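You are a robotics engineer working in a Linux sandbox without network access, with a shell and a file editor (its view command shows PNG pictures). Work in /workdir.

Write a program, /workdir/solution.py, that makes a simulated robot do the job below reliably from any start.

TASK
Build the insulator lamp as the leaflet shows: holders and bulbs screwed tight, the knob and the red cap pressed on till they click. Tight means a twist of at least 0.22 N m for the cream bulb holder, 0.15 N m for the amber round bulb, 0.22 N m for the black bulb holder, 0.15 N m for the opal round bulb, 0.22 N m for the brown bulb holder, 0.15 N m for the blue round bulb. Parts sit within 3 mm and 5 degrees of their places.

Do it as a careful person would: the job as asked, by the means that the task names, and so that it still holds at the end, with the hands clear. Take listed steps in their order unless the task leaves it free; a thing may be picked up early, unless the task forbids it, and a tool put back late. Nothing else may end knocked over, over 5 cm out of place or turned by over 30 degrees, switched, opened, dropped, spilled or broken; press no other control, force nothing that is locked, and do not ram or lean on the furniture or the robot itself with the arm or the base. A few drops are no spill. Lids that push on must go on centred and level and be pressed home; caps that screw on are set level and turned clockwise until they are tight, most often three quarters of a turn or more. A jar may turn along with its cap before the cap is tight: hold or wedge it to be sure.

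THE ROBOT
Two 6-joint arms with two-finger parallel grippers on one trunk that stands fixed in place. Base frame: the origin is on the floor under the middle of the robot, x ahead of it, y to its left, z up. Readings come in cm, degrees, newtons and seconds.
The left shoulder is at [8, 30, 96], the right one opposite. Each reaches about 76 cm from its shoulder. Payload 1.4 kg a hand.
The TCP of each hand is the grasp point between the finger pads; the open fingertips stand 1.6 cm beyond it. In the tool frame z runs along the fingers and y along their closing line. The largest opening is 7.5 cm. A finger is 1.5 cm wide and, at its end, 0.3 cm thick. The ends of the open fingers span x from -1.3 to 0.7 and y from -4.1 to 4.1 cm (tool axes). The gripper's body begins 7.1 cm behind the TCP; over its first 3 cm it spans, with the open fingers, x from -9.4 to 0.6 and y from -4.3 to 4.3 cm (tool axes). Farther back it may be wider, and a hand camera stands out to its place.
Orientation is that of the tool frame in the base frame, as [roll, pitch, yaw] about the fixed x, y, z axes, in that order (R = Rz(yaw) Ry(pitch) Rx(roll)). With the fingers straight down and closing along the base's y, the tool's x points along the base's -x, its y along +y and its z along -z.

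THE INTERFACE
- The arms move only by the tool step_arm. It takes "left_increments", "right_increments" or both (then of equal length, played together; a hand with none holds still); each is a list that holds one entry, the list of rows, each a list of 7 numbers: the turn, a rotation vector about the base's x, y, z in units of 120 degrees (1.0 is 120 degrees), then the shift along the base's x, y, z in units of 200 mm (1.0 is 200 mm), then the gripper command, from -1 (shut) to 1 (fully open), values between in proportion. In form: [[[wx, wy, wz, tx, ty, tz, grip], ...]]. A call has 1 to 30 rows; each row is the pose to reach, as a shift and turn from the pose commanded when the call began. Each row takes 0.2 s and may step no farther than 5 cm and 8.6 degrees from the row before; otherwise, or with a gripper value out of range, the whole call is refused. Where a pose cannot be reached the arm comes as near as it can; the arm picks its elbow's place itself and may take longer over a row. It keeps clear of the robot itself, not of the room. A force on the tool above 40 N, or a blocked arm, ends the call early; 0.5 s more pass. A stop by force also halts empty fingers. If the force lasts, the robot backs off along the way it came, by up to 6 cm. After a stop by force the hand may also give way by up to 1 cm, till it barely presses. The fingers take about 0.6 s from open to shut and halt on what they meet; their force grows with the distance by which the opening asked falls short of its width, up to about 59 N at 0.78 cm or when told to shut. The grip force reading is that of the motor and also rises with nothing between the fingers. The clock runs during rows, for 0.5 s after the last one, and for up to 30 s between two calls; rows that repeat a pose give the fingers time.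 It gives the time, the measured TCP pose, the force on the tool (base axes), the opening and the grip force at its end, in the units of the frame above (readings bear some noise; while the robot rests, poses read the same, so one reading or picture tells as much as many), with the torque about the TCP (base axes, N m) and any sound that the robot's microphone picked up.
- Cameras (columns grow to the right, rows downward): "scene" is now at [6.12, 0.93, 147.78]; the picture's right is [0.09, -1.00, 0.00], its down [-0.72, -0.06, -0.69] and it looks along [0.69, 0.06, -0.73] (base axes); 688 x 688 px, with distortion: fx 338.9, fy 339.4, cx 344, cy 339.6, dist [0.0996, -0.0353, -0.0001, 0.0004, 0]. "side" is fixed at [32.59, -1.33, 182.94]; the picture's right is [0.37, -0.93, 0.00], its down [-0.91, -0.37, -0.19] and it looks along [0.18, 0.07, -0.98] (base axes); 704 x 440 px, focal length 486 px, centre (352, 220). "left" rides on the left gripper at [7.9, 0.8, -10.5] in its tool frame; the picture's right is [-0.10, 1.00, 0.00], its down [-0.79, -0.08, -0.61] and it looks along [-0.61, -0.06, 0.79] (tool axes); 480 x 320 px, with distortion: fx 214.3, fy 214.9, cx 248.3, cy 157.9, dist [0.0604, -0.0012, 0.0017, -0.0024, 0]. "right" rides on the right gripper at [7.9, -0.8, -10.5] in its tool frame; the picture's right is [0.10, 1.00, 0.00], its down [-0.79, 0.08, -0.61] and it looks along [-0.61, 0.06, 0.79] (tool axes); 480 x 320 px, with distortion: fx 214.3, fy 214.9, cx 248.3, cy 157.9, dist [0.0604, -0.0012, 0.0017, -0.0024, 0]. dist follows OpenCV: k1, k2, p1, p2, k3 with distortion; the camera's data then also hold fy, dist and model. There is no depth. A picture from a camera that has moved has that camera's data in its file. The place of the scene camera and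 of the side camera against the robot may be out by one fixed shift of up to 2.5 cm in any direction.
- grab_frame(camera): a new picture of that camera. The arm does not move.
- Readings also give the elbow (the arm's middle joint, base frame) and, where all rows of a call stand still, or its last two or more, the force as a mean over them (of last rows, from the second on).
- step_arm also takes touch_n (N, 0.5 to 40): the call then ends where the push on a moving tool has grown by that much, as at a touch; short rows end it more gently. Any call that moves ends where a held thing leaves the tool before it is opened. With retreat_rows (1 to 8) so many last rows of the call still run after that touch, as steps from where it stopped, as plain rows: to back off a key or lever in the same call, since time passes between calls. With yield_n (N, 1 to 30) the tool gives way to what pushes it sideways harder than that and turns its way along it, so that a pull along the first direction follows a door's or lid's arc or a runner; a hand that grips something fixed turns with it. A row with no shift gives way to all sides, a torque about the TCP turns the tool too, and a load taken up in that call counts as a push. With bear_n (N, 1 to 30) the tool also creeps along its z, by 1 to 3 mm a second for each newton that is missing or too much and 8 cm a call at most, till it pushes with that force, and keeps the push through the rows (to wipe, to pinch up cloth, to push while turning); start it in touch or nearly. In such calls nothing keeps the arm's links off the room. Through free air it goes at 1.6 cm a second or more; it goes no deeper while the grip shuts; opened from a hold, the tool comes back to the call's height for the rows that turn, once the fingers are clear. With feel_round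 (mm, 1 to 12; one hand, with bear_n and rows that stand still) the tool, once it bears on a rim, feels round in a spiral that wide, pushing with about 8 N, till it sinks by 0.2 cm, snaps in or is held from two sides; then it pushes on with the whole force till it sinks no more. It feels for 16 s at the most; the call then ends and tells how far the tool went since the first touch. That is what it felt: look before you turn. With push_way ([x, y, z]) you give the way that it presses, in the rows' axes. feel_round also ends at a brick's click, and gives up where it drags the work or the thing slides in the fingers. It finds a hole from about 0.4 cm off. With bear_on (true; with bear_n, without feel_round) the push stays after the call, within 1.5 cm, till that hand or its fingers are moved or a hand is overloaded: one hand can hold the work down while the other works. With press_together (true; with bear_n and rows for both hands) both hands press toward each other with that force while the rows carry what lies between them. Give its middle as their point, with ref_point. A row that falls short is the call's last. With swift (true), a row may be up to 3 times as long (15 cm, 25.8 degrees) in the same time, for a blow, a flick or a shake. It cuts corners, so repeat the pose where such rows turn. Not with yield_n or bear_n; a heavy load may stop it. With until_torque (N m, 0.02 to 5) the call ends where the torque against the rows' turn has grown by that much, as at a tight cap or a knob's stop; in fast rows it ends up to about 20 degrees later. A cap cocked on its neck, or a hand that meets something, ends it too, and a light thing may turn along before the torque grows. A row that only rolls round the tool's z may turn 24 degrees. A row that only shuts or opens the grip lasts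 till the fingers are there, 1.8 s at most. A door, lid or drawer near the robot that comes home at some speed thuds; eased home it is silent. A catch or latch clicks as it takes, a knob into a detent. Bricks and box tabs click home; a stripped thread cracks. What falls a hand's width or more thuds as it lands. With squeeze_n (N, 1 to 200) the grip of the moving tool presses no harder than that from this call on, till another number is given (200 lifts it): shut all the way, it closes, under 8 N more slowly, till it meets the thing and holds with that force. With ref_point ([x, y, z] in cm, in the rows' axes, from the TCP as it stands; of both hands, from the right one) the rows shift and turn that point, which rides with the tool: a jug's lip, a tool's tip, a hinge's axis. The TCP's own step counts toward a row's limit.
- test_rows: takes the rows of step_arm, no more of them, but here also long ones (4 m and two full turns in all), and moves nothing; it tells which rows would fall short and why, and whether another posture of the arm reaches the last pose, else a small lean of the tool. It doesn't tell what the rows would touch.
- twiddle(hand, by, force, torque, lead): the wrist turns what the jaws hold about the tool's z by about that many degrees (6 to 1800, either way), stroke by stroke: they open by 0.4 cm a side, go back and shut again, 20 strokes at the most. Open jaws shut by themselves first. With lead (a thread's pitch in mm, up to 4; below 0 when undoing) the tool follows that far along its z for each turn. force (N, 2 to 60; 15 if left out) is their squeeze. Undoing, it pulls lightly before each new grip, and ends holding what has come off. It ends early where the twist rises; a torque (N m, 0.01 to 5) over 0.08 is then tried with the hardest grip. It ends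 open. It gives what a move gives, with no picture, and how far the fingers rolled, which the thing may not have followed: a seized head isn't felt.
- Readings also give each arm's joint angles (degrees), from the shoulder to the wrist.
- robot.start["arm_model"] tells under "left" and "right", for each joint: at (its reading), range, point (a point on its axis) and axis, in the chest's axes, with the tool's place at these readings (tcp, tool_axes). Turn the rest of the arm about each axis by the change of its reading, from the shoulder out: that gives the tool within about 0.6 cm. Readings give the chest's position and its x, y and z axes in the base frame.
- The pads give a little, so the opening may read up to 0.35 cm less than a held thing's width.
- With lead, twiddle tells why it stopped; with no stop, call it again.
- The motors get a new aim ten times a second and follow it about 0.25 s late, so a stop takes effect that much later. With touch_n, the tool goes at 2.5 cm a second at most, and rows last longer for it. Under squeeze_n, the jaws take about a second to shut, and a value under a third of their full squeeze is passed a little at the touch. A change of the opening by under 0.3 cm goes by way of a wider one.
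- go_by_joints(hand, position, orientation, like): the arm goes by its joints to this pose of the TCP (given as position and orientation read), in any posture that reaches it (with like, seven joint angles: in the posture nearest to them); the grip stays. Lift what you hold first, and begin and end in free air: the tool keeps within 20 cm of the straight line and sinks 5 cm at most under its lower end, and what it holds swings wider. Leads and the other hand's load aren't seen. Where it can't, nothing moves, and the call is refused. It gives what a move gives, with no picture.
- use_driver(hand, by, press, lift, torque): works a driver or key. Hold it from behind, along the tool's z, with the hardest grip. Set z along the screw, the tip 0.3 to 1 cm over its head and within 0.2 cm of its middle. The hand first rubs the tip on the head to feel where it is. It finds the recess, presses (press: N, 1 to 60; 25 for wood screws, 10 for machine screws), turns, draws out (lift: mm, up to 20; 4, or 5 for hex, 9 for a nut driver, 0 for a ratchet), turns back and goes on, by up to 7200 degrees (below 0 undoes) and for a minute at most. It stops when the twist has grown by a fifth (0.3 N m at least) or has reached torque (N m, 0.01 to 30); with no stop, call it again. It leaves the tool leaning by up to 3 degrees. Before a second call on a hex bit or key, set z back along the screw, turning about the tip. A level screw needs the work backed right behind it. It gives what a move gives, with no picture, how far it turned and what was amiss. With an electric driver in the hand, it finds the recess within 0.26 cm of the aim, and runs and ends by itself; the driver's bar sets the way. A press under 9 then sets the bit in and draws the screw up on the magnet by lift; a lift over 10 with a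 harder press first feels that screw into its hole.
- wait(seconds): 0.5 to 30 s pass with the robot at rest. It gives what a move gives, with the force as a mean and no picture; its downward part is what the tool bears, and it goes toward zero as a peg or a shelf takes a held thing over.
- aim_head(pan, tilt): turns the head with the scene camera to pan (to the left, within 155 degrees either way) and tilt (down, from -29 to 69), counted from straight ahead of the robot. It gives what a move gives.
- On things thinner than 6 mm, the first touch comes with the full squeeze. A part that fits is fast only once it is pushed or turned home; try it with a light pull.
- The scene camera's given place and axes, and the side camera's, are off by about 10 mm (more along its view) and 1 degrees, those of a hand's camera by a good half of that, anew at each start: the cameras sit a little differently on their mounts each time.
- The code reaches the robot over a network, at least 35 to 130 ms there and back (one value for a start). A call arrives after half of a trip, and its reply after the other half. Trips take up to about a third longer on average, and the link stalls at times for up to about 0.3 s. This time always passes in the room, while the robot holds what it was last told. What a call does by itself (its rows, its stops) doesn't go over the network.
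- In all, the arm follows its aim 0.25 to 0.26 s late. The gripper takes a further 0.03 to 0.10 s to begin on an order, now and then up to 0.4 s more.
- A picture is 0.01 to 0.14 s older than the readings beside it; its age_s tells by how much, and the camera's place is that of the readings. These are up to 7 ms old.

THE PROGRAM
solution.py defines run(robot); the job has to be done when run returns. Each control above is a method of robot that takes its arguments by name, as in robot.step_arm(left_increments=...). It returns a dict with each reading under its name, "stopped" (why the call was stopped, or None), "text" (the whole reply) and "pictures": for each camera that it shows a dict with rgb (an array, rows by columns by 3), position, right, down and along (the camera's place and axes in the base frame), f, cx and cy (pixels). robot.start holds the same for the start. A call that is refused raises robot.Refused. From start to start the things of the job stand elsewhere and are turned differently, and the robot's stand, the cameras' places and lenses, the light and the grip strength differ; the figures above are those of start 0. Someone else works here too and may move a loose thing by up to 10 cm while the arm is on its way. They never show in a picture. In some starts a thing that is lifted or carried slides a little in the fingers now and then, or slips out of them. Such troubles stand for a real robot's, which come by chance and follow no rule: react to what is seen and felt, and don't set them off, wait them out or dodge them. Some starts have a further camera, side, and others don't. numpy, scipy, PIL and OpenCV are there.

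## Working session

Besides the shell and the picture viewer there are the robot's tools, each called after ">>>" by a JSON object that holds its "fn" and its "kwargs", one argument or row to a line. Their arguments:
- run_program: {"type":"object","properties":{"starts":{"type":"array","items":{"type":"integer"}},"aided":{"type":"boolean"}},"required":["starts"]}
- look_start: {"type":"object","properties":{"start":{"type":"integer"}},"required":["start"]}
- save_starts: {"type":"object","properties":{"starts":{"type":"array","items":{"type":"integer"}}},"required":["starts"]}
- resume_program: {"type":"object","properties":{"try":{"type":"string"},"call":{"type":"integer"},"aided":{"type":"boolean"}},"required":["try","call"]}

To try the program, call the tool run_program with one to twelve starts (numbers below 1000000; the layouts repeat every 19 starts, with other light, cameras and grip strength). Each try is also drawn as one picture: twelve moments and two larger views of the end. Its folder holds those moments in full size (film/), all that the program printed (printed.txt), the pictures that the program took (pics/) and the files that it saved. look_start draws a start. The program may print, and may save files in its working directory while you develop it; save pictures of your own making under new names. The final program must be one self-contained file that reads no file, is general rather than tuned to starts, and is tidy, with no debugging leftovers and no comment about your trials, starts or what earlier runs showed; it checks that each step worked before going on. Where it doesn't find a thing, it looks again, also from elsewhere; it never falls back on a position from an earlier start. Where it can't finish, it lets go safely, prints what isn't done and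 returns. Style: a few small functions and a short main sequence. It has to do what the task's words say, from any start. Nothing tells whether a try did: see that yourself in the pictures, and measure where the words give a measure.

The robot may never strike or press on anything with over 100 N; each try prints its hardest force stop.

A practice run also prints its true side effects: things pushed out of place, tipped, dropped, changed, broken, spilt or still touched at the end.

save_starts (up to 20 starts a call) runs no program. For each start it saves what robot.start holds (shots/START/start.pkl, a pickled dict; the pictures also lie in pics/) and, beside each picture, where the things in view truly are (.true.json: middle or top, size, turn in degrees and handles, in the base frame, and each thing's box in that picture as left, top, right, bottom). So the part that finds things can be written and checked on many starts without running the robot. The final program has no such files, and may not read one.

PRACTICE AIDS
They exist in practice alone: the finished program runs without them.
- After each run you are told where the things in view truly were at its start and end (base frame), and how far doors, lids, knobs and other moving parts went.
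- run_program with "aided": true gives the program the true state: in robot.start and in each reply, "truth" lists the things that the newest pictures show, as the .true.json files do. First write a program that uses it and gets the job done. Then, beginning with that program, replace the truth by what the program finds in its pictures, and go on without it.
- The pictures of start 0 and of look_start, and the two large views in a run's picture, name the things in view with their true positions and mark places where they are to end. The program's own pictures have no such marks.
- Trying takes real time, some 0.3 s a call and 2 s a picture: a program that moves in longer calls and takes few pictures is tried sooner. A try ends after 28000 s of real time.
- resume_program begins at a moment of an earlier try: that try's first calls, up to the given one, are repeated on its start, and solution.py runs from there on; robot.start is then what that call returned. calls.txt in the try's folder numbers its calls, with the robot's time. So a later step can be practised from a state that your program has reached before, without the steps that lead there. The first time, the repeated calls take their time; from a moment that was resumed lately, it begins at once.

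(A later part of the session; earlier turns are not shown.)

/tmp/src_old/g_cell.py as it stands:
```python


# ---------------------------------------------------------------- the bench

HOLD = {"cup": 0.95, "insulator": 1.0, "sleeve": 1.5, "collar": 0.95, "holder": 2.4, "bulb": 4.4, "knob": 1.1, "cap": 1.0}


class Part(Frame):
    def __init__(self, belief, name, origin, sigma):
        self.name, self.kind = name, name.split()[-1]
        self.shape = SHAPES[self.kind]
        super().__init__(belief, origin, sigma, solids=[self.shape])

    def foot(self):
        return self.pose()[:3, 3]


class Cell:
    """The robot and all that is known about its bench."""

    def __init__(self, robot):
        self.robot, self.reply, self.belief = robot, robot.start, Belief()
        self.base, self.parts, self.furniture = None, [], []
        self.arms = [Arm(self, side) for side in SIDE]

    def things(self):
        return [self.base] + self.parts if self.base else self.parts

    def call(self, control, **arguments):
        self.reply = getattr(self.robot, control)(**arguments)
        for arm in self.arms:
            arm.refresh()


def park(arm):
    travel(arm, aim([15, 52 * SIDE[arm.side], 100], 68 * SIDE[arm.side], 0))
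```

```bash
cd /workdir; cat src/c_find.py src/d_arm.py
```

```text
# ---------------------------------------------------------------- finding things

# Redness, blueness and brightness against the table, then how widely each of them varies.
COLOURS = {
    "red cap": (0.55, 0.08, -0.3, 0.25, 0.12, 0.45),
    "black knob": (-0.12, 0.22, -0.55, 0.07, 0.09, 0.4),
    "brass cup": (-0.02, -0.27, 0.2, 0.11, 0.22, 0.45),
    "brown insulator": (0.06, 0.15, -0.3, 0.11, 0.11, 0.5),
    "white insulator": (-0.15, 0.21, 0.45, 0.07, 0.08, 0.35),
    "green insulator": (-0.41, 0.07, -0.12, 0.15, 0.1, 0.5),
    "copper sleeve": (0.34, -0.19, -0.47, 0.14, 0.15, 0.4),
    "steel collar": (-0.12, 0.17, 0.2, 0.06, 0.08, 0.4),
    "cream holder": (-0.08, 0.01, 0.0, 0.06, 0.09, 0.4),
    "black holder": (-0.03, 0.07, -1.1, 0.09, 0.13, 0.35),
    "brown holder": (0.28, -0.15, -0.72, 0.09, 0.11, 0.35),
    "amber bulb": (0.26, -0.52, -0.22, 0.09, 0.22, 0.25),
    "opal bulb": (-0.13, 0.22, 0.38, 0.06, 0.07, 0.25),
    "blue bulb": (-0.5, 0.55, -0.12, 0.15, 0.13, 0.3),
}
CELLS = np.dstack([*np.mgrid[12:94, -66:67], np.full((82, 133), TABLE)])
Sighting = namedtuple("Sighting", "name worth pose pixel radius")


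def likeness(name, tint):
    mean, sigma = np.reshape(np.float32(COLOURS[name]), (2, 3))
    return np.exp(-np.square((tint - mean) / sigma).sum(-1) / 6)


def interior(pixels):
    """Some pixels within an outline."""
    centre = (pixels.max(0) + pixels.min(0) + 2 * pixels.mean(0)) / 4
    some = pixels[::len(pixels) // 24 + 1]
    return centre + (some - centre) * np.resize([0.8, 0.65, 0.45], len(some))[:, None]


def merit(view, name, fit):
    """How well a fit shows the part of this name, by its edges and its colour."""
    u, v = np.clip(interior(fit.pixels), 0, view.size - 1).astype(int).T
    return fit.quality * np.sqrt(likeness(name, np.median(view.tint[v, u], axis=0)))


def shows(view, part):
    fit = view.fits.get(part)
    return bool(fit) and fit.quality > 0.32 and merit(view, part.name, fit) > 0.16


def lacks(view, part):
    """Whether a picture should show a part and does not."""
    return part in view.fits and view.fits[part].share > 0.6 and not shows(view, part)


class Bench:
    """The table in cells of 1 cm: where its top is, where that is bare, and how far off what stands at its back is."""

    def __init__(self, view):
        redness, blueness, brightness = cv2.split(view.sample(view.tint, CELLS))
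        wooden = (abs(redness) < 0.1) & (abs(blueness) < 0.12)
        covered = view.covered(CELLS.reshape(-1, 3)).reshape(wooden.shape)
        foreign = cv2.blur(np.float32(~wooden & ~covered), (7, 7)) > 0.55
        begun = np.maximum.accumulate(cv2.erode(np.uint8(~foreign), np.ones((7, 1)), anchor=(0, 0)) > 0)
        beyond = cv2.morphologyEx(np.uint8(np.maximum.accumulate(foreign & begun)), cv2.MORPH_OPEN, np.ones((1, 11))) > 0
        self.top = np.pad((begun & ~beyond)[3:-3, 3:-3], 3)
        self.bare = self.top & (wooden & (brightness > -0.7) | covered)
        self.to_back = self.distance_to(beyond) - self.distance_to(~beyond) - 1
        self.off_top = self.distance_to(self.top)

    @staticmethod
    def distance_to(mask):
        return cv2.distanceTransform(np.uint8(~mask), cv2.DIST_L2, 5)

    @staticmethod
    def at(grid, points):
        i, j = np.clip(np.rint(points - CELLS[0, 0])[..., :2], 0, np.array(grid.shape) - 1).astype(int).T
        return grid[i, j]


def placements(view, image, pattern, height):
    """Poses on the table, in two different places, at which a pattern of x and y best matches an image at this height."""
    grid = cv2.resize(CELLS, None, fx=2, fy=2) + Z * height
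    plan, (x, y) = view.sample(image, grid), np.mgrid[-40:41, -40:41] / 2
    scores, points, poses = [], grid.reshape(-1, 3), []
    for yaw in np.arange(0, 180, 4) * DEG:
        values = pattern(np.cos(yaw) * x + np.sin(yaw) * y, np.cos(yaw) * y - np.sin(yaw) * x)
        kernel = np.nan_to_num(values - np.nanmean(values))
        scores.append(cv2.filter2D(plan, -1, np.float32(kernel / abs(kernel).sum()), borderType=cv2.BORDER_REPLICATE).ravel())
    scores = np.array(scores)
    for _ in range(2):
        best = np.argsort(-scores.max(1))[:3]
        places = points[scores[best].argmax(1)]
        poses += [pose([*place[:2], TABLE], Z * 4 * k) for k, place in zip(best, places)]
        scores[:, norm(points - places[0], axis=1) < 8] = -1
    return poses


def best_fit(view, thing, poses, cov):
    """The quality and pose of the best fit of a thing near one of these poses."""
    fits = [(view.fit(thing, T, cov), T) for T in poses]
    return max([(fit.quality, T @ pose(fit.move[:3], fit.move[3:])) for fit, T in fits if fit] + [(0, None)], key=lambda each: each[0])


def find_base(view):
    def pattern(x, y):
        outside = np.maximum(abs(x) - 6.3, abs(y) - 15.5)
        return np.where(outside < 2, outside < 0, np.nan)

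    return [T @ pose(turn=Z * turn) for T in placements(view, np.clip(view.tint[..., 0], 0, 0.08), pattern, 3) for turn in (0, 180)]


def find_rack(view):
    def pattern(x, y):
        to_hole = np.hypot(x, np.minimum(abs(y), abs(abs(y) - 7)))
        return np.where((abs(x) < 2.6) & (abs(y) < 10), to_hole < 1.3, np.nan)

    return placements(view, np.clip(-view.tint[..., 2], 0.2, 0.9), pattern, 3)


def scan(view, part, stance, allowed, most=6):
    """Searches a picture, tile by tile, for the likeliest poses of a part that rests as stance gives."""
    centre, colour, reach = apply(stance, part.shape.centre), likeness(part.name, view.tint), 12
    tiles = np.mgrid[reach:view.size[0]:2 * reach, reach:view.size[1]:2 * reach].reshape(2, -1).T
    promising = cv2.dilate(cv2.blur(colour, (5, 5)), np.ones((3 * reach, 3 * reach)))[tiles[:, 1], tiles[:, 0]] > 0.35
    colour, back, found = padded(colour), inv(view.camera.pose()), []
    for tile, point in zip(tiles[promising], view.points_at(tiles[promising], TABLE + centre[2])):
        if not allowed(point, 6):
            continue
        T = pose(point - centre) @ stance
        middles, spans = view.edges(part, T)
        shown = np.nonzero(view.within(apply(back @ T, middles), -20))[0]
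        if len(shown) > 0.5 * len(middles):
            shown = shown[::len(shown) // 60 + 1]
            pixels, normals, lengths = view.trace(back @ T, middles[shown], spans[shown])
            score = view.overlap(pixels, normals, lengths, reach) + 0.7 * np.mean(windows(colour, interior(pixels), reach), axis=0)
            shift = np.array(np.unravel_index(score.argmax(), score.shape))[::-1] - reach
            point = view.points_at((tile + shift)[None], TABLE + centre[2])[0]
            if allowed(point, 0):
                found.append((score.max(), *point))
    points = []
    for _, *point in sorted(found, reverse=True):
        if len(points) < most and all(norm(other - point) > 1 for other in points):
            points.append(np.array(point))
    return [pose(point - centre) @ stance for point in points]


def stances(part):
    """The ways in which a part may rest; one that was lost may have tumbled."""
    upside_down = [resting(part.kind, 180)] * (part.kind in ("cap", "knob", "cup", "holder"))
    return [pose()] + (lying(part.kind, 30) + upside_down) * part.lost


def sightings(view, part, allowed):
    """Where a picture may show a part."""
    for T in [T for stance in stances(part) for T in scan(view, part, stance, allowed)]:
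        fit = view.fit(part, T, sliding(T, 0.35, 12))
        if fit and fit.share > 0.5:
            worth = merit(view, part.name, fit) * min(1, 0.5 + 0.6 * fit.share) * (1 if T[2, 2] > 0.9 else 0.9)
            yield Sighting(part.name, worth, T @ pose(fit.move[:3], fit.move[3:]), fit.pixels.mean(0), np.ptp(fit.pixels, axis=0).min() / 2)


def assign(view, parts, found):
    """Shares out the sightings among the missing parts, so that no blob of the picture counts twice."""
    blobs = []
    for sighting in sorted(found, key=lambda each: -each.worth * each.radius):
        near = [blob for blob in blobs if norm(blob[0].pixel - sighting.pixel) < max(blob[0].radius, sighting.radius)]
        near[0].append(sighting) if near else blobs.append([sighting])
    best = [[max([each for each in blob if each.name == part.name], key=lambda each: each.worth, default=None)
             for blob in blobs] for part in parts]
    gains = np.array([[(each.worth - 0.25) * part.shape.extent if each else 0 for each in row] for part, row in zip(parts, best)])
    for i, j in zip(*linear_sum_assignment(gains, maximize=True)):
        if best[i][j]:
            view.enter(parts[i], best[i][j].pose)


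# ---------------------------------------------------------------- arms

SQUEEZE = 48
STIFFNESS = np.array([80, 80, 80, 40, 10, 10]) * DEG


class Arm:
    """One arm with its gripper and camera. Poses given to it are true poses of the tool."""

    def __init__(self, cell, side):
        self.cell, self.side = cell, side
        self.wrist = Wrist(cell.belief, side, self.read_pose())
        self.mount = inv(self.read_pose()) @ camera_pose(cell.reply["pictures"][side])
        self.camera = Camera(cell.belief, self.mount, [0.5] * 6, self.wrist)
        self.fingers = [Frame(cell.belief, pose(), parent=self.wrist, solids=[finger(sign)]) for sign in (1, -1)]
        self.opening, self.held, self.strain, self.shunned = 7.5, None, np.zeros(6), []
        self.refresh()

    def reading(self, name):
        return np.array(self.cell.reply[f"{self.side}_{name}"])

    def read_pose(self):
        return pose(self.reading("position"), Rotation.from_euler("xyz", self.reading("orientation") * DEG).as_rotvec() / DEG)

    def refresh(self):
        self.wrist.read(self.read_pose())
        for frame, sign in zip(self.fingers, (1, -1)):
            frame.origin = pose(Y * sign * self.reading("width") / 2)

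    def pose(self):
        return self.wrist.pose()

    def way_to(self, read):
        """The turn and shift from the present reading to another."""
        now = self.wrist.reading
        return np.r_[rotvec(read @ inv(now)), (read - now)[:3, 3]]

    def send(self, reads, firm=False, **options):
        """Steps through poses as the arm reads them; tells whether it stopped at a torque that was asked for.

        What the tool has fallen short since the strain was last cleared is made up, unless the poses are firm.
        """
        for first in range(0, len(reads), 30):
            ways = [self.way_to(T) - firm * self.strain for T in reads[first:first + 30]]
            rows = [[*(way / np.repeat([120, 20], 3)).tolist(), self.opening / 3.75 - 1] for way in ways]
            stopped = self.cell.call("step_arm", **{f"{self.side}_increments": [rows]}, **options)
            self.strain = np.zeros(6) if stopped else (not firm) * self.strain + self.way_to(reads[first + len(ways) - 1])
            if self.held and self.reading("width") < self.held.shape.radius:
                part, self.held = self.held, None
                part.lose()
                raise Trouble(f"the {part.name} slipped out of the fingers")
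            if stopped and "torque grew" not in stopped:
                raise Trouble(stopped)
            if stopped:
                return True
        return False

    def run(self, path, step=3.5, ease=0, **options):
        """Runs through a path of joint readings, at most step cm a row, and takes ease more rows to come to rest."""
        path = np.vstack([self.wrist.joints] + list(path))
        fine = np.vstack([np.linspace(a, b, int(abs(b - a).max() / 2) + 1, endpoint=False) for a, b in zip(path, path[1:])] + [path[-1]])
        tools = [chain(self.side, joints)[-1] for joints in fine]
        cost = np.cumsum([0] + [max(norm((B - A)[:3, 3]) / step, norm(rotvec(B @ inv(A))) / min(7, 4 * step)) + 1e-6
                                for A, B in zip(tools, tools[1:])])
        marks = np.r_[np.linspace(0, cost[-1], int(cost[-1]) + 2)[1:], [cost[-1]] * ease]
        if ease:
            marks = np.convolve(marks, np.ones(ease) / ease)[:len(marks)]
        rows = np.transpose([np.interp(marks, cost, angles) for angles in fine.T])
        return self.send([chain(self.side, joints)[-1] for joints in rows], **options)

    def follow(self, *poses, step=2):
        """Moves on straight lines through these poses."""
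        poses = [self.pose(), *poses]
        fine = [between(A, B, share) for A, B in zip(poses, poses[1:])
                for share in np.linspace(0, 1, int(norm((B - A)[:3, 3]) / 1.5) + 2)[1:]]
        self.run([self.wrist.joints_for(T) for T in fine], step, ease=1)

    def settle(self, target, within, tries=2):
        """Takes up what the soft joints have left of a move."""
        for _ in range(tries):
            if norm((target - self.pose())[:3, 3]) > within:
                self.follow(target)

    def give(self, force, point):
        """How far the joints must be sent beyond their place for a point on the tool to push with this force."""
        frames = self.wrist.frames
        return np.array([np.cross(point - F[:3, 3], force) @ F[:3, :3] @ axis / 100 for F, (_, axis) in zip(frames, LINKS)]) / STIFFNESS

    def relax(self, keep=0.0):
        """Takes the command back to where the tool is, so that it stops pushing."""
        now, (turn, shift) = self.wrist.reading, self.strain.reshape(2, 3)
        shares = np.linspace(1, keep, int(norm(self.strain) / 1.5) + 2)[1:]
        self.send([pose(shift * share) @ turned(now, now[:3, 3], turn * share) for share in shares], firm=True)
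        self.strain[:] = 0

    def jaws(self, opening):
        self.opening = float(np.clip(opening, 0, 7.5))
        self.send([self.wrist.reading], squeeze_n=SQUEEZE)
        return self.reading("width")

    def look(self):
        """Takes a picture once the arm is at rest, and corrects the belief by the fingers and by all that stands still."""
        cell = self.cell
        for patience in (3, 2, 1, 0):
            saved, before = cell.belief.save(), self.pose()
            picture = cell.robot.grab_frame(camera=self.side)["pictures"][self.side]
            self.wrist.read(camera_pose(picture) @ inv(self.mount))
            if patience and norm((self.pose() - before)[:3, 3]) > 0.13:
                log('  moving', (self.pose() - before)[:3, 3]) #D
                continue
            view = View(picture, self.camera, cell.things() + self.fingers, last_row=250)
            if not self.held:
                for frame in self.fingers:
                    view.track(frame, least=0.7)
            agreement = view.track_all([thing for thing in cell.things() if thing is not self.held])
            if agreement > 0.52 or patience < 2:
                break
            log('  unclear %.2f #%d' % (agreement, cell.robot.n), len(view.fits)) #D
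            cell.belief.restore(saved)
            cell.call("wait", seconds=0.6)
        view.balance(CELLS[cell.bench.bare])
        return view
```

```bash
cd /workdir; cat src/e_plan.py src/g_cell.py
```

```text
# ---------------------------------------------------------------- room for the hands

def cloud(corners, spacing):
    """Points on all lines between the corners of a solid."""
    corners = np.array(corners, float)
    points = np.vstack([np.linspace(a, b, int(norm(a - b) / spacing) + 2) for a in corners for b in corners])
    return points[np.unique(np.rint(points / spacing), axis=0, return_index=True)[1]]


def balls(points, radius):
    return np.c_[points, np.full(len(points), radius)]


FINGER = balls(np.vstack([FINGER_CORNERS, cloud(FINGER_CORNERS, 1.0)]), 0)
PALM = np.vstack([
    balls(cloud([(x, y, z) for x in (-8.6, -0.2) for y in (-3.7, 3.7) for z in (-7.9, -9.5)], 1.7), 1.0),
    balls([(-4.4, 0, -12), (-4.4, 0, -16)], 4.2),
    balls([(2.5, 0, -11), (5.5, 0, -11.5), (8.4, -0.8, -11.2), (8.4, 0.8, -11.2)], 1.7)])
OWN_BODY = [0, 0, 1, 0, 16.5, 41, 2, 88.5]
SIGHT = np.linspace((7.9, 0, -10.5), (1.8, 0, -1.8), 6)
BERTH = {"bulb": 0.7, "holder": 0.3}


def hand_balls(opening):
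    one = FINGER + [0, opening / 2, 0, 0]
    return np.vstack([one, one * [1, -1, 1, 1], PALM])


def footprint(T, solid, berth=0.0):
    """An upright rounded box round a solid at T: x, y, its heading's cosine and sine, half sizes, rounding and top."""
    centre, axis = apply(T, solid.centre), T[:3, 2]
    if isinstance(solid, Block):
        return [*centre[:2], *T[:2, 0], *solid.half[:2], 0, centre[2] + solid.half[2]]
    lean = norm(axis[:2])
    return [*centre[:2], *unit(axis[:2] + 1e-6), lean * solid.height / 2, 0, solid.radius + berth,
            centre[2] + abs(axis[2]) * solid.height / 2 + lean * solid.radius + berth / 2]


class Room:
    """The things that an arm has to keep clear of, now or once some steps are built."""

    def __init__(self, cell, *leave_out, built=()):
        boxes = [OWN_BODY] + [footprint(seat_of(cell, step), SHAPES[kind_of(step.name)]) for step in built]
        for thing in [cell.base, cell.rack] + cell.parts:
            berth = BERTH.get(thing.kind, 0) if thing.stands() and not thing.parent else 0
            boxes += [footprint(thing.pose(), solid, berth) for solid in thing.solids if thing not in leave_out]
        self.boxes, self.bench = np.array(boxes), cell.bench

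    def gaps(self, spheres):
        """The least gap between these spheres and each thing, the table and what leans at its back."""
        x, y, z, radius = spheres.T
        boxes = self.boxes[self.boxes[:, 7] > (z - radius).min() - 3]
        cx, cy, c, s, a, b, rounding, top = boxes.T[..., None]
        along, across = abs((x - cx) * c + (y - cy) * s) - a, abs((y - cy) * c - (x - cx) * s) - b
        aside = np.hypot(np.maximum(along, 0), np.maximum(across, 0)) + np.minimum(np.maximum(along, across), 0) - rounding
        back = np.maximum(self.bench.at(self.bench.to_back, spheres[:, :3]) + 0.25 * np.maximum(z - TABLE - 8, 0), z - TABLE - 30)
        return np.r_[(np.maximum(aside, z - top) - radius).min(1), (z - radius).min() - TABLE, (back - radius).min()]

    def arm_gaps(self, arm, tool, joints, hand):
        """The gaps round an arm with the spheres hand on its tool."""
        heading, upper, elbow = joints[:3] * DEG
        lengths = np.linspace(0, FOREARM, 6)
        out, up = (UPPER_ARM * f(upper) + lengths * f(upper + elbow) for f in (np.sin, np.cos))
        forearm = shoulder(arm.side) + np.c_[np.outer(out + 2, [np.cos(heading), np.sin(heading)]), up]
        return self.gaps(np.vstack([np.c_[apply(tool, hand[:, :3]), hand[:, 3]], balls(forearm, 4.2)]))

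    def costs(self, arm, tools, opening, lift, only_least=False):
        """How awkward it is to come down to each of these poses; infinite if it is out of reach or touches something."""
        joints = arm.wrist.joints_for(np.array([tools, raised(tools, lift)]))
        spare, slant = np.minimum(joints - LOWEST, HIGHEST - joints).min(axis=(0, 2)), abs(tools[:, 2, 1])
        strain = 3 * np.exp(-np.maximum(spare, 0) / 6) + norm(joints[0, :, 4:], axis=1) / 200 + 2 * slant
        for T in arm.shunned:
            strain += 3 * np.exp(-np.square(norm((tools - T)[:, :3] @ [0, 0, -12, 1], axis=1) / 6))
        costs, hand = np.full(len(tools), np.inf), hand_balls(opening)
        for k in sorted(np.nonzero((spare > 1) & (slant < 0.5))[0], key=strain.__getitem__):
            if only_least and strain[k] > costs.min() - 0.05:
                break
            gaps = self.arm_gaps(arm, raised(tools[k], 0.5), joints[0, k], hand)
            if gaps.min() > 0.3:
                blind = self.gaps(balls(apply(raised(tools[k], lift - 4), SIGHT), 0.4)).min() < 0
                costs[k] = strain[k] + 4 * np.exp(-np.square(gaps / 0.9)).sum() + 2 * blind
        return costs


def travel(arm, target):
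    """Takes the arm to a pose, over all that is in the way; the other arm makes room first."""
    if arm.cell.busy not in (None, arm):
        park(arm.cell.busy)
    arm.cell.busy = arm
    room, hand = Room(arm.cell, arm.held), hand_balls(max(arm.opening, arm.reading("width")))
    if arm.held:
        rim = Round.SPOKES[::6] * arm.held.shape.radius
        hand = np.vstack([hand, balls(apply(arm.held.origin, np.vstack([rim, rim + Z * arm.held.shape.height, [0, 0, 0]])), 0)])

    def gap(path):
        return min(room.arm_gaps(arm, arm.wrist.frames_for(joints)[-1], joints, hand).min()
                   for a, b in zip(path, path[1:]) for joints in np.linspace(a, b, int(abs(b - a).max() / 2.5) + 2))

    def via(T, height, inward):
        way = (shoulder(arm.side) - T[:3, 3]) * [1, 1, 0]
        shift = unit(way) * np.clip(norm(way) - 32, 0, inward) + Z * max(height - T[2, 3], 0)
        return np.clip(arm.wrist.joints_for(pose(shift) @ T), LOWEST, HIGHEST)

    start, end = arm.wrist.joints, arm.wrist.joints_for(target)
    wanted = min(2.5, 0.8 * gap([start, start]), 0.8 * gap([end, end]))
    best = -np.inf, None
    for height, inward in [(0, 0), (12, 0), (16, 0), (20, 0), (16, 8), (24, 0), (22, 8), (29, 0), (28, 8), (34, 5), (34, 15)]:
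        path = [start, via(arm.pose(), TABLE + height, inward), via(target, TABLE + height, inward), end]
        best = max(best, (min(gap(path), gap(path[1:3]) - (height > 0)), path), key=lambda each: each[0])
        if best[0] >= wanted:
            break
    if best[0] < wanted: log('  tight travel %.1f of %.1f' % (best[0], wanted)) #D
    arm.run(best[1][1:], ease=4)


def home(side):
    return aim([15, 52 * SIDE[side], 100], 68 * SIDE[side], 0)


def park(arm):
    travel(arm, home(arm.side))
    arm.cell.busy = None


# ---------------------------------------------------------------- choosing holds

# Heights above a part's foot at which the pads may take it, the better one first.
HOLDS = {"cup": [0.95], "insulator": [1.0, 2.8], "sleeve": [1.5, 2.4], "collar": [0.95], "holder": [2.6, 4.3],
         "bulb": [4.7, 5.6], "knob": [1.1], "cap": [1.0], "rod": [3.5, 6.5, 8.5]}
SCREWED = {"holder": 1620, "bulb": 860}
PRESSED = ("cap", "knob")
PAD = np.array([0.2, 0, 1.0])
HOVER = 6
SPINS = np.array([pose(turn=-Z * angle) for angle in range(0, 360, 5)])
Hold = namedtuple("Hold", "cost arm grip")


def grips(kind, tilts=range(-130, 230, 5)):
    """Poses of the tool against a part, each with what it costs to depart from the usual one."""
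    return [(aim(Z * height, 0, tilt) @ pose(-PAD), abs(tilt - 30) / 60 + np.clip(tilt - 40, 0, 40) / 20 / height + 0.4 * k)
            for k, height in enumerate(HOLDS[kind]) for tilt in tilts]


def opening_for(part, play=0.6):
    return 2 * (part.shape.radius + play)


def best_hold(room, arm, opening, at, grip, lift=HOVER, sweep=0):
    """The best way round for a grip on something that is at a pose and is to be turned clockwise by sweep."""
    tools = at @ SPINS @ grip
    if tools[:, 2, 2].min() > -0.1 or (tools[:, 2, :3] @ PALM[:, :3].T + tools[:, 2, 3:] - PALM[:, 3]).min(1).max() < TABLE - 0.2:
        return Hold(np.inf, arm, grip)
    costs = room.costs(arm, tools, opening, lift, only_least=not sweep)
    costs = np.mean([np.roll(costs, -k) for k in range(sweep // 5 + 1)], axis=0)
    return Hold(costs.min(), arm, SPINS[costs.argmin()] @ grip)


def seat_of(cell, step):
    return cell.base.pose() @ pose(PEGS[step.peg].at + Z * step.seat)


def entry_of(step):
    """How far above its seat a part meets its peg."""
    return 2.8 if kind_of(step.name) == "bulb" else PEGS[step.peg].height - step.seat


def seat_hold(room, arm, part, step, grip):
    return best_hold(room, arm, opening_for(part), seat_of(arm.cell, step), grip, entry_of(step) + 3, 40 * (part.kind in SCREWED))


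def free_spots(cell, origin, margin, most):
    """Poses on the bare table with room all round, the nearest to origin first."""
    bench = cell.bench
    spots = CELLS[::2, ::2][bench.distance_to(~bench.bare)[::2, ::2] > margin]
    chosen = []
    for spot in spots[np.argsort(norm(spots - origin, axis=1))]:
        if len(chosen) < most and spot[0] > 26 and all(norm(spot - other) > 5 for other in chosen) and cell.free(spot, margin):
            chosen.append(spot)
    return [pose(spot) for spot in chosen]


def upright_rests(cell, part):
    """Where a part can be stood for a while: a bulb in the rack, all others on the table within reach of both hands."""
    if part.kind == "bulb":
        return [cell.rack.pose() @ pose(hole.at) for hole in HOLES if cell.rack.seen]
    return free_spots(cell, [32, 0, TABLE], 4, 8) + [spot for side in SIDE for spot in free_spots(cell, shoulder(side) + 28 * X, 4, 2)]


def lying_rests(cell, part):
    return [spot @ stance for side in SIDE for spot in free_spots(cell, shoulder(side) + 32 * X, 6, 2) for stance in lying(part.kind, 45)]


class Ways:
    """All ways of holding a part, with either arm, and what each of them costs at a place."""

    def __init__(self, cell, part, room):
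        self.cell, self.part, self.room = cell, part, room
        self.ways = [(arm, grip) for arm in cell.arms for grip, _ in grips(part.kind)]
        self.extra = np.array([extra for _ in cell.arms for _, extra in grips(part.kind)])

    def hold(self, k, at):
        arm, grip = self.ways[k]
        return best_hold(self.room, arm, opening_for(self.part), at, grip)

    def costs_at(self, at):
        return np.array([self.hold(k, at).cost for k in range(len(self.ways))])

    def costs_on(self, step):
        return np.array([seat_hold(self.room, arm, self.part, step, grip).cost for arm, grip in self.ways]) + self.extra


def plan_fetch(cell, step, part, by_way_of_table=False):
    """The cost and the hold for picking a part up, and where it must be put down to change hands or grips, if at all."""
    ways = Ways(cell, part, Room(cell, part))
    fetch, place = ways.costs_at(part.pose()) + ways.extra / 3, ways.costs_on(step)
    onward, rests = place + 1000 * by_way_of_table, [None] * len(place)
    for rest in upright_rests(cell, part) + ([] if part.stands() else lying_rests(cell, part)):
        if (fetch + onward).min() > fetch.min() + place.min() + (3.5 if rest[2, 2] > 0.9 else 12):
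            there = ways.costs_at(rest)
            leaning = np.minimum(np.roll(there, 3), np.roll(there, -3)) + (3 if rest[2, 2] > 0.9 and part.kind != "bulb" else np.inf)
            via = np.minimum(there, leaning) + 2 + (there + np.minimum(onward, place)).min()
            rests = [rest if new < old else kept for new, old, kept in zip(via, onward, rests)]
            onward = np.minimum(onward, via)
    k = (fetch + onward).argmin()
    return (fetch + onward)[k], ways.hold(k, part.pose()), rests[k]


def cost_later(cell, part, *leave_out):
    """What it will cost to pick a part up when its turn has come and the steps before are built."""
    turn = STEPS.index(LAST_STEP[part.name])
    gone = [other for other in cell.parts if STEPS.index(LAST_STEP[other.name]) < turn or other.parent]
    return Ways(cell, part, Room(cell, part, *gone, *leave_out, built=STEPS[:turn])).costs_at(part.pose()).min()


def plan_shift(cell, part):
    """The small shift of the base over bare table that makes most room for a part, and what fetching it then costs."""
    origin, best = cell.base.origin, (None, np.inf)
    loose = Room(cell, cell.base, *[each for each in cell.parts if each.parent])
    rim = apply(origin, SLAB.pieces[0] * [1, 1, 0] + Z)
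    for shift in 4.2 * Round.SPOKES[10:39:2]:
        if loose.gaps(balls(np.vstack([rim + shift / 2, rim + shift]), 0)).min() > 0.9:
            cell.base.origin = pose(shift) @ origin
            best = min(best, (shift, cost_later(cell, part) + shift[0] / 10), key=lambda each: each[1])
    cell.base.origin = origin
    return best


def plan_stroke(cell, part):
    """The hold from which a part on its peg can be turned far and safely, and that angle."""
    room, best = Room(cell, part), (np.inf, None, 0)
    for arm in cell.arms:
        for grip, extra in grips(part.kind, range(10, 81, 10)):
            costs = room.costs(arm, part.pose() @ SPINS @ grip, opening_for(part), 3)
            for sweep in range(30, 151, 10):
                window = np.array([np.roll(costs, -k) for k in range(sweep // 5 + 1)])
                totals = window.mean(0) + 0.3 * window.max(0) + 250 / sweep + extra / 2 + 0.2 * (arm is not cell.busy)
                if totals.min() < best[0]:
                    best = totals.min(), Hold(totals.min(), arm, SPINS[totals.argmin()] @ grip), sweep
    return best[1:]


# ---------------------------------------------------------------- the bench

class Cell:
    """The robot and all that is known about its bench."""

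    def __init__(self, robot):
        self.robot, self.reply, self.belief = robot, robot.start, Belief()
        self.base, self.rack = Thing(self.belief, "base", BASE), Thing(self.belief, "rack", RACK)
        self.parts = [Thing(self.belief, step.name, [SHAPES[kind_of(step.name)]]) for step in STEPS]
        self.arms = [Arm(self, side) for side in SIDE]
        self.head = self.bench = self.busy = None
        self.clicked, self.shifted, self.phantoms = False, False, []

    def things(self):
        return [thing for thing in [self.base, self.rack] + self.parts if thing.seen]

    def call(self, control, **arguments):
        try:
            self.reply = getattr(self.robot, control)(**arguments)
        except self.robot.Refused as refusal:
            raise Trouble(refusal) from None
        for arm in self.arms:
            arm.refresh()
        sounds = re.findall("snap|click|pop", str(self.reply.get("heard")))
        if sounds:
            self.clicked = sounds[-1] != "pop"
        return self.reply["stopped"]

    def free(self, point, margin):
        """Whether nothing that is known stands within this margin of a point on the table."""
        point = point * [1, 1, 0] + Z * (TABLE + 1)
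        return all(thing.shape.distance(apply(inv(thing.pose()), point)) > margin for thing in self.things())

    def drop(self, part):
        """Gives up a loose part that is not where it was thought to be; that place is less credible from now on."""
        log('  drop', part.name, part.foot()) #D
        self.phantoms.append((part.name, part.pose()))
        part.lose()

    def doubt(self, view):
        """Gives up the loose parts that a picture should show and does not."""
        for part, fit in view.fits.items():
            if part in self.parts and not part.parent and fit.share > 0.75 and lacks(view, part):
                log('  doubt', part.name, part.foot(), '%.2f %.2f' % (fit.quality, merit(view, part.name, fit))) #D
                part.lose()
                view.things.remove(part)

    def search(self, view):
        """Looks in a picture for the parts that are missing."""
        def allowed(point, slack):
            return self.bench.at(self.bench.off_top, point) <= 1 + slack and (slack or self.free(point, 0.7))

        def credible(sighting):
            errors = sum(name == sighting.name and norm((T - sighting.pose)[:3, 2:]) < 1 for name, T in self.phantoms)
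            return sighting.worth > 0.38 + 0.1 * errors

        missing = [part for part in self.parts if not part.seen]
        kinds = {(part.name, part.lost): part for part in missing}
        found = [each for part in kinds.values() for each in sightings(view, part, allowed) if credible(each)]
        if found:
            assign(view, missing, found)
        for part in missing: log('  found' if part.seen else '  missing', part.name, part.foot(), part.pose()[:3, 2], part.seen and tr(self, part)) #D

    def glance(self):
        """Takes stock with the head camera."""
        if self.busy:
            park(self.busy)
        picture = self.robot.grab_frame(camera="scene")["pictures"]["scene"]
        self.head = self.head or Camera(self.belief, camera_pose(picture), [1.6, 1.6, 1.8, 0.8, 0.8, 0.8])
        view = View(picture, self.head, self.things())
        view.balance(CELLS[self.bench.bare] if self.bench else CELLS[26:50, 36:96].reshape(-1, 3))
        view.track_all([thing for thing in self.things() if not thing.parent])
        for thing, find in ((self.base, find_base), (self.rack, find_rack)):
            if thing not in view.fits or view.fits[thing].quality < 0.45:
                quality, T = best_fit(view, thing, find(view), spread(0.7, 0.7, 0, 0, 0, 3))
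                log('  find', thing.name, quality, T is not None and T[:2, 3]) #D
                if quality > 0.42:
                    view.enter(thing, T)
        self.bench = self.bench or Bench(view)
        self.doubt(view)
        self.search(view)
        self.bench = Bench(view)
        return view


# Where a hand looks from: its heading from the shoulder, distance, height, turn and tilt.
LOOKOUTS = [(-25, 30, 22, 0, 0), (5, 32, 20, -35, 10), (-50, 36, 20, 35, 15), (-25, 40, 21, 0, 35), (0, 26, 19, 10, -12), (-60, 32, 19, -10, -5)]


def look_round(arm):
    """Looks over the bench from several sides, which also calibrates the arm."""
    for heading, distance, height, turn, tilt in LOOKOUTS:
        heading, turn = SIDE[arm.side] * np.array([heading, turn])
        point = apply(pose([*shoulder(arm.side)[:2], TABLE + height], Z * heading), X * distance)
        travel(arm, aim(point, heading + turn, tilt))
        view = arm.look()
        arm.cell.doubt(view)
        arm.cell.search(view)
        log('lookout', len(view.fits), '%.2f' % np.mean([f.quality for f in view.fits.values()] + [.7])) #D


def survey(cell):
    cell.call("aim_head", pan=0, tilt=56)
    for arm in cell.arms:
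        arm.run([arm.wrist.joints_for(home(arm.side))])
    cell.glance()
    for arm in cell.arms[::-1]:
        look_round(arm)
```

```bash
cd /workdir; cat src/h_hand.py
```

```text
# ---------------------------------------------------------------- picking up and setting down

def pad_height(part):
    return Z * apply(inv(part.origin), PAD)[2]


def slack(part, slide, pivot):
    """The covariance of a held part that may have slid and pivoted between the pads."""
    pads = adjoint(pose(pad_height(part)))
    return pads @ spread(slide / 1.6, slide / 3, slide, pivot / 3, pivot, 0) @ pads.T


def upright(arm, foot):
    """The pose of the tool that stands the held part upright at foot."""
    T = arm.held.pose()
    return pose(foot, unit(np.cross(T[:3, 2], Z)) * np.arccos(min(T[2, 2], 1)) / DEG) @ pose(-T[:3, 3]) @ arm.pose()


def see_held(arm):
    """Looks, and finds out how the held part now sits in the fingers; gives the view and whether the part shows."""
    part, view = arm.held, arm.look()
    o = part.origin #D
    part.loosen(slack(part, 0.015, 0.3))
    fit = view.track(part)
    quality = better = fit.quality if fit else 0
    if quality < 0.63:
        pivots = [0] if quality > 0.55 else [0, -14, 14, -28, 28, -45, 45, -65, 65]
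        better, T = best_fit(view, part, [part.pose() @ turned(pose(), pad_height(part), Y * a) for a in pivots], slack(part, 0.4, 6))
    if better > max(quality + 0.11, 0.45):
        part.attach(arm.wrist, inv(arm.pose()) @ T, slack(part, 0.2, 4))
        view.track(part)
        log('  SLID') #D
    dev_held(arm, view, o, quality, better) #D
    return view, max(quality, better) > 0.35


def close_on(arm, part, grip):
    """Comes to a grip on a part that is close by, and shuts the fingers on it."""
    arm.settle(part.pose() @ grip, 0.15)
    view = arm.look()
    if lacks(view, part):
        dev_look(arm, view, part) #D
        raise Trouble(f"the {part.name} is not between the fingers")
    arm.settle(part.pose() @ grip, 0.15)
    miss = (part.pose() @ grip - arm.pose())[:3, 3]
    log('  at', miss, part in view.fits and '%.2f' % view.fits[part].quality, state(arm)) #D
    if norm(miss) > 0.5:
        raise Trouble(f"the hand does not get to the {part.name}")
    if abs(arm.jaws(0) - 2 * part.shape.radius + 0.1) > 0.4:
        raise Trouble(f"the fingers did not shut on the {part.name}")


def come_down(arm, goal):
    arm.follow(raised(goal, HOVER - 1), raised(goal, 3), step=1.5)
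    arm.follow(raised(goal, 2.5), raised(goal, 1), step=1)
    arm.follow(goal, step=0.7)


def reach_for(hold, part):
    """Comes down over a part, after making sure that it and its neighbours are still where they were."""
    arm, cell = hold.arm, hold.arm.cell
    arm.opening = opening_for(part)
    travel(arm, raised(part.pose() @ hold.grip, HOVER))
    (part.parent or part).loosen(sliding((part.parent or part).pose(), 0.3, 1 if part.stands() else 6))
    view = arm.look()
    dev_look(arm, view, part) #D
    gone = [other for other in cell.parts if not other.parent and norm(other.foot() - part.foot()) < 10 and lacks(view, other)]
    for other in gone:
        cell.drop(other)
        view.things.remove(other)
    if gone or not shows(view, part):
        cell.search(view)
        raise Trouble(f"the {(gone + [part])[0].name} is not where it was")
    goal = part.pose() @ hold.grip
    if Room(cell, part).arm_gaps(arm, raised(goal, 0.5), arm.wrist.joints_for(goal), hand_balls(arm.opening)).min() < 0.1:
        raise Trouble(f"there is too little room round the {part.name}")
    come_down(arm, goal)


def pick(hold, part):
    arm = hold.arm
    log('PICK', part.name, arm.side, part.foot(), 'cost %.2f' % hold.cost, tilt_yaw(part.pose() @ hold.grip)) #D
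    arm.shunned.append(part.pose() @ hold.grip)
    reach_for(hold, part)
    close_on(arm, part, hold.grip)
    arm.shunned.pop()
    seen = inv(arm.pose()) @ part.pose()
    axis = unit(seen[:3, 2] * [1, 0, 1])
    origin = pose(seen[:3, 3] * [1, 0, 1], Y * np.arctan2(axis[0], axis[2]) / DEG)
    part.attach(arm.wrist, origin, spread(*[0] * 6), keep=(1, 0, 1, 0, 1, 0))
    part.loosen(slack(part, 0.08, 2))
    arm.held = part
    arm.follow(raised(arm.pose(), HOVER))
    dev_lifted(arm) #D
    if not see_held(arm)[1]:
        raise Trouble(f"the {part.name} does not show in the fingers")


def let_go(arm, parent, origin, noise):
    """Opens the fingers; the part is then taken to be at origin on its parent."""
    part = arm.held
    arm.relax()
    arm.held = None
    part.attach(parent, origin, noise, keep=(parent is None,) * 2 + (0,) * 4)
    arm.jaws(opening_for(part, 0.5))


def withdraw(arm, part):
    """Lifts the open hand off a part, and checks that the part stays."""
    arm.follow(raised(arm.pose(), HOVER))
    view = arm.look()
    dev_look(arm, view, part) #D
    if lacks(view, part):
        raise Trouble(f"the {part.name} did not stay where it was put")


def place_for(arm, wanted):
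    """Where and with what pose of the tool to put the held part down: as wanted if that can be, leaning if it must."""
    part, cell = arm.held, arm.cell
    room, leans = Room(cell, part), [0] if part.kind == "bulb" else [0, 7, -7, 15, -15, 20, -20]
    for rests in ([] if wanted is None else [wanted], upright_rests(cell, part), lying_rests(cell, part)):
        options = [(best_hold(room, arm, opening_for(part), rest, resting(part.kind, lean) @ inv(part.origin)), abs(lean), rest)
                   for rest in rests for lean in (leans if rest[2, 2] > 0.9 else [0])]
        if any(hold.cost < np.inf for hold, _, _ in options):
            hold, lean, rest = min(options, key=lambda each: each[0].cost + each[1] / 5)
            log('SET DOWN', part.name, rest[:3, 3], rest[:3, 2], 'cost %.2f' % hold.cost, lean, rest is wanted, tilt_yaw(rest @ hold.grip)) #D
            return rest, rest @ hold.grip
    raise Trouble(f"there is no place to put the {part.name}")


def set_down(arm, wanted=None):
    """Puts the held part down to rest."""
    part, (rest, tool) = arm.held, place_for(arm, wanted)
    place = tool @ part.origin
    travel(arm, raised(tool, HOVER))
    for height in (3.5, 0.5):
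        see_held(arm)
        arm.follow(raised(place, height) @ inv(part.origin), step=1.2)
    for _ in range(3):
        above = part.foot()[2] - place[2, 3]
        if above > 0.05:
            arm.strain[:] = 0
            arm.follow(raised(arm.pose(), -min(above + 0.1, 0.6)), step=0.3)
    log('  down', part.foot(), part.pose()[:3, 2], arm.strain, state(arm)) #D
    arm.strain[:] = 0
    rest = pose((part.foot() - place[:3, 3]) * [1, 1, 0]) @ rest
    let_go(arm, None, rest, sliding(rest, 0.2, 3))
    withdraw(arm, part)


def see_base(arm, view):
    """Makes sure that a picture shows the base, with what is on it, where it is thought to be."""
    lamp = [fit.quality for thing, fit in view.fits.items() if arm.cell.base in (thing, thing.parent)]
    if not lamp or np.mean(lamp) < 0.42:
        raise Trouble("the base is not where it was")


def shift_base(cell, shift):
    """Takes the base by its long rod and carries it a little way, barely off the table."""
    base, rod, room, opening = cell.base, pose(PEGS["long rod"].at), Room(cell), 4.5
    holds = [(best_hold(room, arm, opening, base.pose() @ rod, grip), extra) for arm in cell.arms for grip, extra in grips("rod", range(0, 60, 5))]
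    (cost, arm, grip), _ = min(holds, key=lambda each: each[0].cost + each[1])
    log('SHIFT', shift, arm.side, 'cost %.2f' % cost, tilt_yaw(base.pose() @ rod @ grip), grip[2, 3], base.foot()) #D
    if cost == np.inf:
        return
    arm.opening = opening
    travel(arm, raised(base.pose() @ rod @ grip, HOVER + 3))
    see_base(arm, arm.look())
    come_down(arm, base.pose() @ rod @ grip)
    arm.look()
    arm.settle(base.pose() @ rod @ grip, 0.15)
    if abs(arm.jaws(0) - 2 * PEGS["long rod"].radius) > 0.5:
        raise Trouble("the fingers did not shut on the long rod")
    start, cell.shifted = arm.pose(), True
    for way in (0.8 * Z, 0.8 * Z, shift / 2 + 0.8 * Z, shift + 0.8 * Z, shift):
        arm.follow(pose(way) @ start, step=0.5)
        log('   carry', (arm.pose() - start)[:3, 3], rotvec(arm.pose() @ inv(start)), arm.strain, state(arm)) #D
    arm.relax()
    base.origin = pose((arm.pose() - start)[:3, 3] * [1, 1, 0]) @ base.origin
    base.loosen(sliding(base.pose(), 0.7, 4))
    log('   relaxed', (arm.pose() - start)[:3, 3], state(arm)) #D
    arm.jaws(opening)
    arm.follow(raised(arm.pose(), HOVER + 3))
    see_base(arm, arm.look())
    log('   base now', base.foot(), rotvec(base.pose()), tr(cell, base)) #D


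# ---------------------------------------------------------------- fitting parts

# How far above its seat a part stops until it is pressed or screwed.
CATCH = {"holder": 0.45, "bulb": 0.9, "cap": 0.3, "knob": 0.4}
TWIST = 0.45
# Where a peg is felt for, away from the shoulder and across; a part that misses it skids away from the shoulder.
PROBES = [(-0.15, 0), (-0.35, 0), (-0.2, 0.22), (-0.2, -0.22), (0.15, 0), (-0.6, 0),
          (-0.4, 0.4), (-0.4, -0.4), (0, 0.42), (0, -0.42), (0.4, 0.12), (0.4, -0.12)]


def height_on(cell, step, part):
    return part.foot()[2] - seat_of(cell, step)[2, 3]


def line_up(arm, step):
    """Brings the held part upright just over its peg, by sight."""
    cell = arm.cell
    cell.base.loosen(sliding(cell.base.pose(), 0.1, 0.3))
    for height in (1.1, 0.4):
        view, shown = see_held(arm)
        see_base(arm, view)
        if not shown:
            raise Trouble(f"the {arm.held.name} does not show in the fingers")
        over = seat_of(cell, step)[:3, 3] + Z * (entry_of(step) + height)
        arm.follow(upright(arm, over), step=0.8)
    for _ in range(3):
        if norm((arm.held.foot() - over)[:2]) > 0.1:
            arm.follow(upright(arm, over))
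    log('  lined up', arm.held.foot() - over, state(arm)) #D
    arm.strain[:] = 0


def wiggle(arm, foot, radius, by_way_of=()):
    """Sends the held part to foot; with a radius it goes round a circle there, pushing down lightly."""
    circle = [foot + radius * spoke for spoke in Round.SPOKES[::6]] if radius else []
    joints = arm.wrist.joints_for(np.array([upright(arm, point) for point in [*by_way_of, *circle, foot]]))
    joints[len(by_way_of):] += arm.give(-1.5 * Z, foot) * bool(radius)
    arm.send([chain(arm.side, each)[-1] for each in joints], firm=True)


def slide_down(arm, step, spot, outward):
    """Lowers the held part from spot, wiggling it ever wider where it catches; tells whether it went down its peg."""
    part, entry, catch = arm.held, entry_of(step), CATCH.get(arm.held.kind, 0)
    wiggle(arm, spot + Z * (entry - 0.55), 0.2, [np.r_[part.foot()[:2], spot[2] + entry + 0.7]] + [spot + Z * (entry + h) for h in (0.7, 0.35, 0)])
    height, radius = entry, 0.2
    while radius < 0.9:
        before, height = height, height_on(arm.cell, step, part)
        log('    sink', part.foot() - seat_of(arm.cell, step)[:3, 3], 'out %.2f r %.1f' % ((part.foot() - spot) @ outward, radius), arm.reading('force'), part.pose()[:2, 2] / DEG) #D
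        if height < catch + 0.3:
            return norm((part.foot() - seat_of(arm.cell, step)[:3, 3])[:2]) < 0.85
        if height < entry - 0.5:
            spot = np.r_[part.foot()[:2], spot[2]]
        elif (part.foot() - spot) @ outward > 0.3 + 0.2 * (height < entry - 0.25):
            return False
        radius = 0 if height < before - 0.3 else radius + 0.15
        wiggle(arm, spot + Z * max(height - (0.7 if height > entry - 1.2 else 2.5), catch - 0.1), radius)
    return False


def sink(arm, step):
    """Feels for the peg round where it is seen and lowers the held part on it; tells whether it is down."""
    seat = seat_of(arm.cell, step)[:3, 3]
    outward = unit((seat - shoulder(arm.side)) * [1, 1, 0])
    for out, across in PROBES:
        log('   probe', out, across) #D
        if slide_down(arm, step, seat + out * outward + across * np.cross(Z, outward), outward):
            see_held(arm)
            return arm.cell.clicked or arm.held.pose()[2, 2] > 0.97 and height_on(arm.cell, step, arm.held) < CATCH.get(arm.held.kind, 0) + 0.8
        if height_on(arm.cell, step, arm.held) < entry_of(step) - 1:
            break
    return False


def holds_fast(arm):
    """Whether the held part resists a light pull."""
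    arm.relax()
    before = arm.pose()[2, 3]
    arm.follow(raised(arm.pose(), 1.1), step=0.6)
    log('  pull', arm.pose()[2, 3] - before, state(arm)) #D
    return arm.pose()[2, 3] < before + 0.6


def press_home(arm, step):
    """Presses ever harder, straight down the peg, until the part clicks."""
    part, spot = arm.held, arm.held.foot()
    for _ in range(9):
        over = np.r_[spot[:2], part.foot()[2]]
        if arm.cell.clicked or norm(part.foot() - over) > 0.5 or norm(arm.reading("force")) > 27:
            break
        arm.run([arm.wrist.joints_for(between(arm.pose(), upright(arm, over), 0.7)) + arm.give(-2.5 * Z, part.foot())], 0.4)
        log('    press', part.foot() - seat_of(arm.cell, step)[:3, 3], part.pose()[:2, 2] / DEG, arm.strain, state(arm)) #D
    arm.relax(keep=0.15)
    log('    relaxed', state(arm)) #D
    return arm.cell.clicked


def swing(arm, part, angle, sinking=0.0, **options):
    """Swings the hand about a part's upright axis; tells how far it went and whether a twist stopped it."""
    start, shares = arm.pose(), np.linspace(0, 1, int(abs(angle) / 4) + 2)[1:]
    tools = np.array([raised(turned(start, part.foot(), Z * angle * share), -sinking * share) for share in shares])
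    stopped = arm.run(arm.wrist.joints_for(tools), **options)
    return rotvec(arm.pose() @ inv(start))[2], stopped


def start_thread(arm, step):
    arm.follow(raised(arm.pose(), -0.5))
    swing(arm, arm.held, -40, step=1)
    log('  started', arm.held.foot() - seat_of(arm.cell, step)[:3, 3], state(arm)) #D
    return holds_fast(arm)


def on_peg(step, left):
    """The pose on the base of a part that is left so far above its seat, and its covariance."""
    return pose(PEGS[step.peg].at + Z * (step.seat + left)), spread(0.05, 0.05, 0.1, 0.3, 0.3, 0)


def landed_on(arm, step, part):
    """Looks whether a part that has slipped out of the fingers has come down on its peg."""
    arm.relax()
    arm.jaws(opening_for(part, 0.5))
    arm.follow(raised(arm.pose(), max(TABLE + BASE_TOP + step.seat + entry_of(step) + 5 - arm.pose()[2, 3], 2)))
    part.attach(arm.cell.base, *on_peg(step, CATCH.get(part.kind, 0)))
    part.seen = True
    view = arm.look()
    dev_look(arm, view, part) #D
    if not shows(view, part):
        part.lose()
    elif part.kind not in PRESSED or arm.cell.clicked:
        part.step = step


def fit_on(arm, step):
    """Puts the held part on its peg. Gives up, with the part in the hand, if this grip cannot do it."""
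    cell, part = arm.cell, arm.held
    fasten = start_thread if part.kind in SCREWED else press_home if part.kind in PRESSED else None
    for _ in range(2):
        hold = seat_hold(Room(cell, part), arm, part, step, inv(part.origin))
        log('FIT', step, 'cost %.2f' % hold.cost, tilt_yaw(seat_of(cell, step) @ hold.grip)) #D
        if hold.cost == np.inf:
            break
        travel(arm, raised(seat_of(cell, step) @ hold.grip, entry_of(step) + 2.5))
        cell.clicked = False
        try:
            line_up(arm, step)
            if sink(arm, step) and (not fasten or fasten(arm, step)):
                let_go(arm, cell.base, *on_peg(step, CATCH[part.kind] if part.kind in SCREWED else 0))
                part.step = step if cell.clicked or part.kind not in PRESSED else None
                withdraw(arm, part)
                return True
        except Trouble:
            if not part.seen:
                landed_on(arm, step, part)
            raise
        arm.relax()
        arm.follow(raised(arm.pose(), max(entry_of(step) + 2 - height_on(cell, step, part), 0)), step=1)
        see_held(arm)
    return False


def tighten(cell, part):
    """Screws a part down, stroke by stroke, until two strokes in a row end at the twist."""
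    hold, sweep = plan_stroke(cell, part)
    if not hold:
        raise Trouble(f"no hand can turn the {part.name}")
    log('TIGHTEN', part.name, hold.arm.side, 'cost %.2f' % hold.cost, sweep, tilt_yaw(part.pose() @ hold.grip)) #D
    arm, lead, total, stopped = hold.arm, CATCH[part.kind] / SCREWED[part.kind], 0, False
    reach_for(hold, part)
    while total < 1.7 * SCREWED[part.kind]:
        close_on(arm, part, hold.grip)
        arm.strain[:] = 0
        sinking = np.clip(height_on(cell, part.step, part), 0, lead * sweep)
        (angle, stopped), stopped_before = swing(arm, part, -sweep, sinking, until_torque=TWIST), stopped
        log('  stroke %.0f total %.0f height %.2f' % (angle, total - angle, height_on(cell, part.step, part)), stopped, arm.strain, state(arm)) #D
        part.correct(np.r_[Z * sinking * angle / sweep, 0, 0, 0])
        part.loosen(spread(0, 0, 0.03, 0, 0, 0))
        cell.base.loosen(sliding(cell.base.pose(), 0.03, 0.2))
        arm.relax()
        arm.jaws(opening_for(part, 0.5))
        total -= angle
        if stopped and stopped_before and angle > -35:
            return withdraw(arm, part)
        swing(arm, part, rotvec(part.pose() @ hold.grip @ inv(arm.pose()))[2])
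    raise Trouble(f"the {part.name} does not get tight")
```

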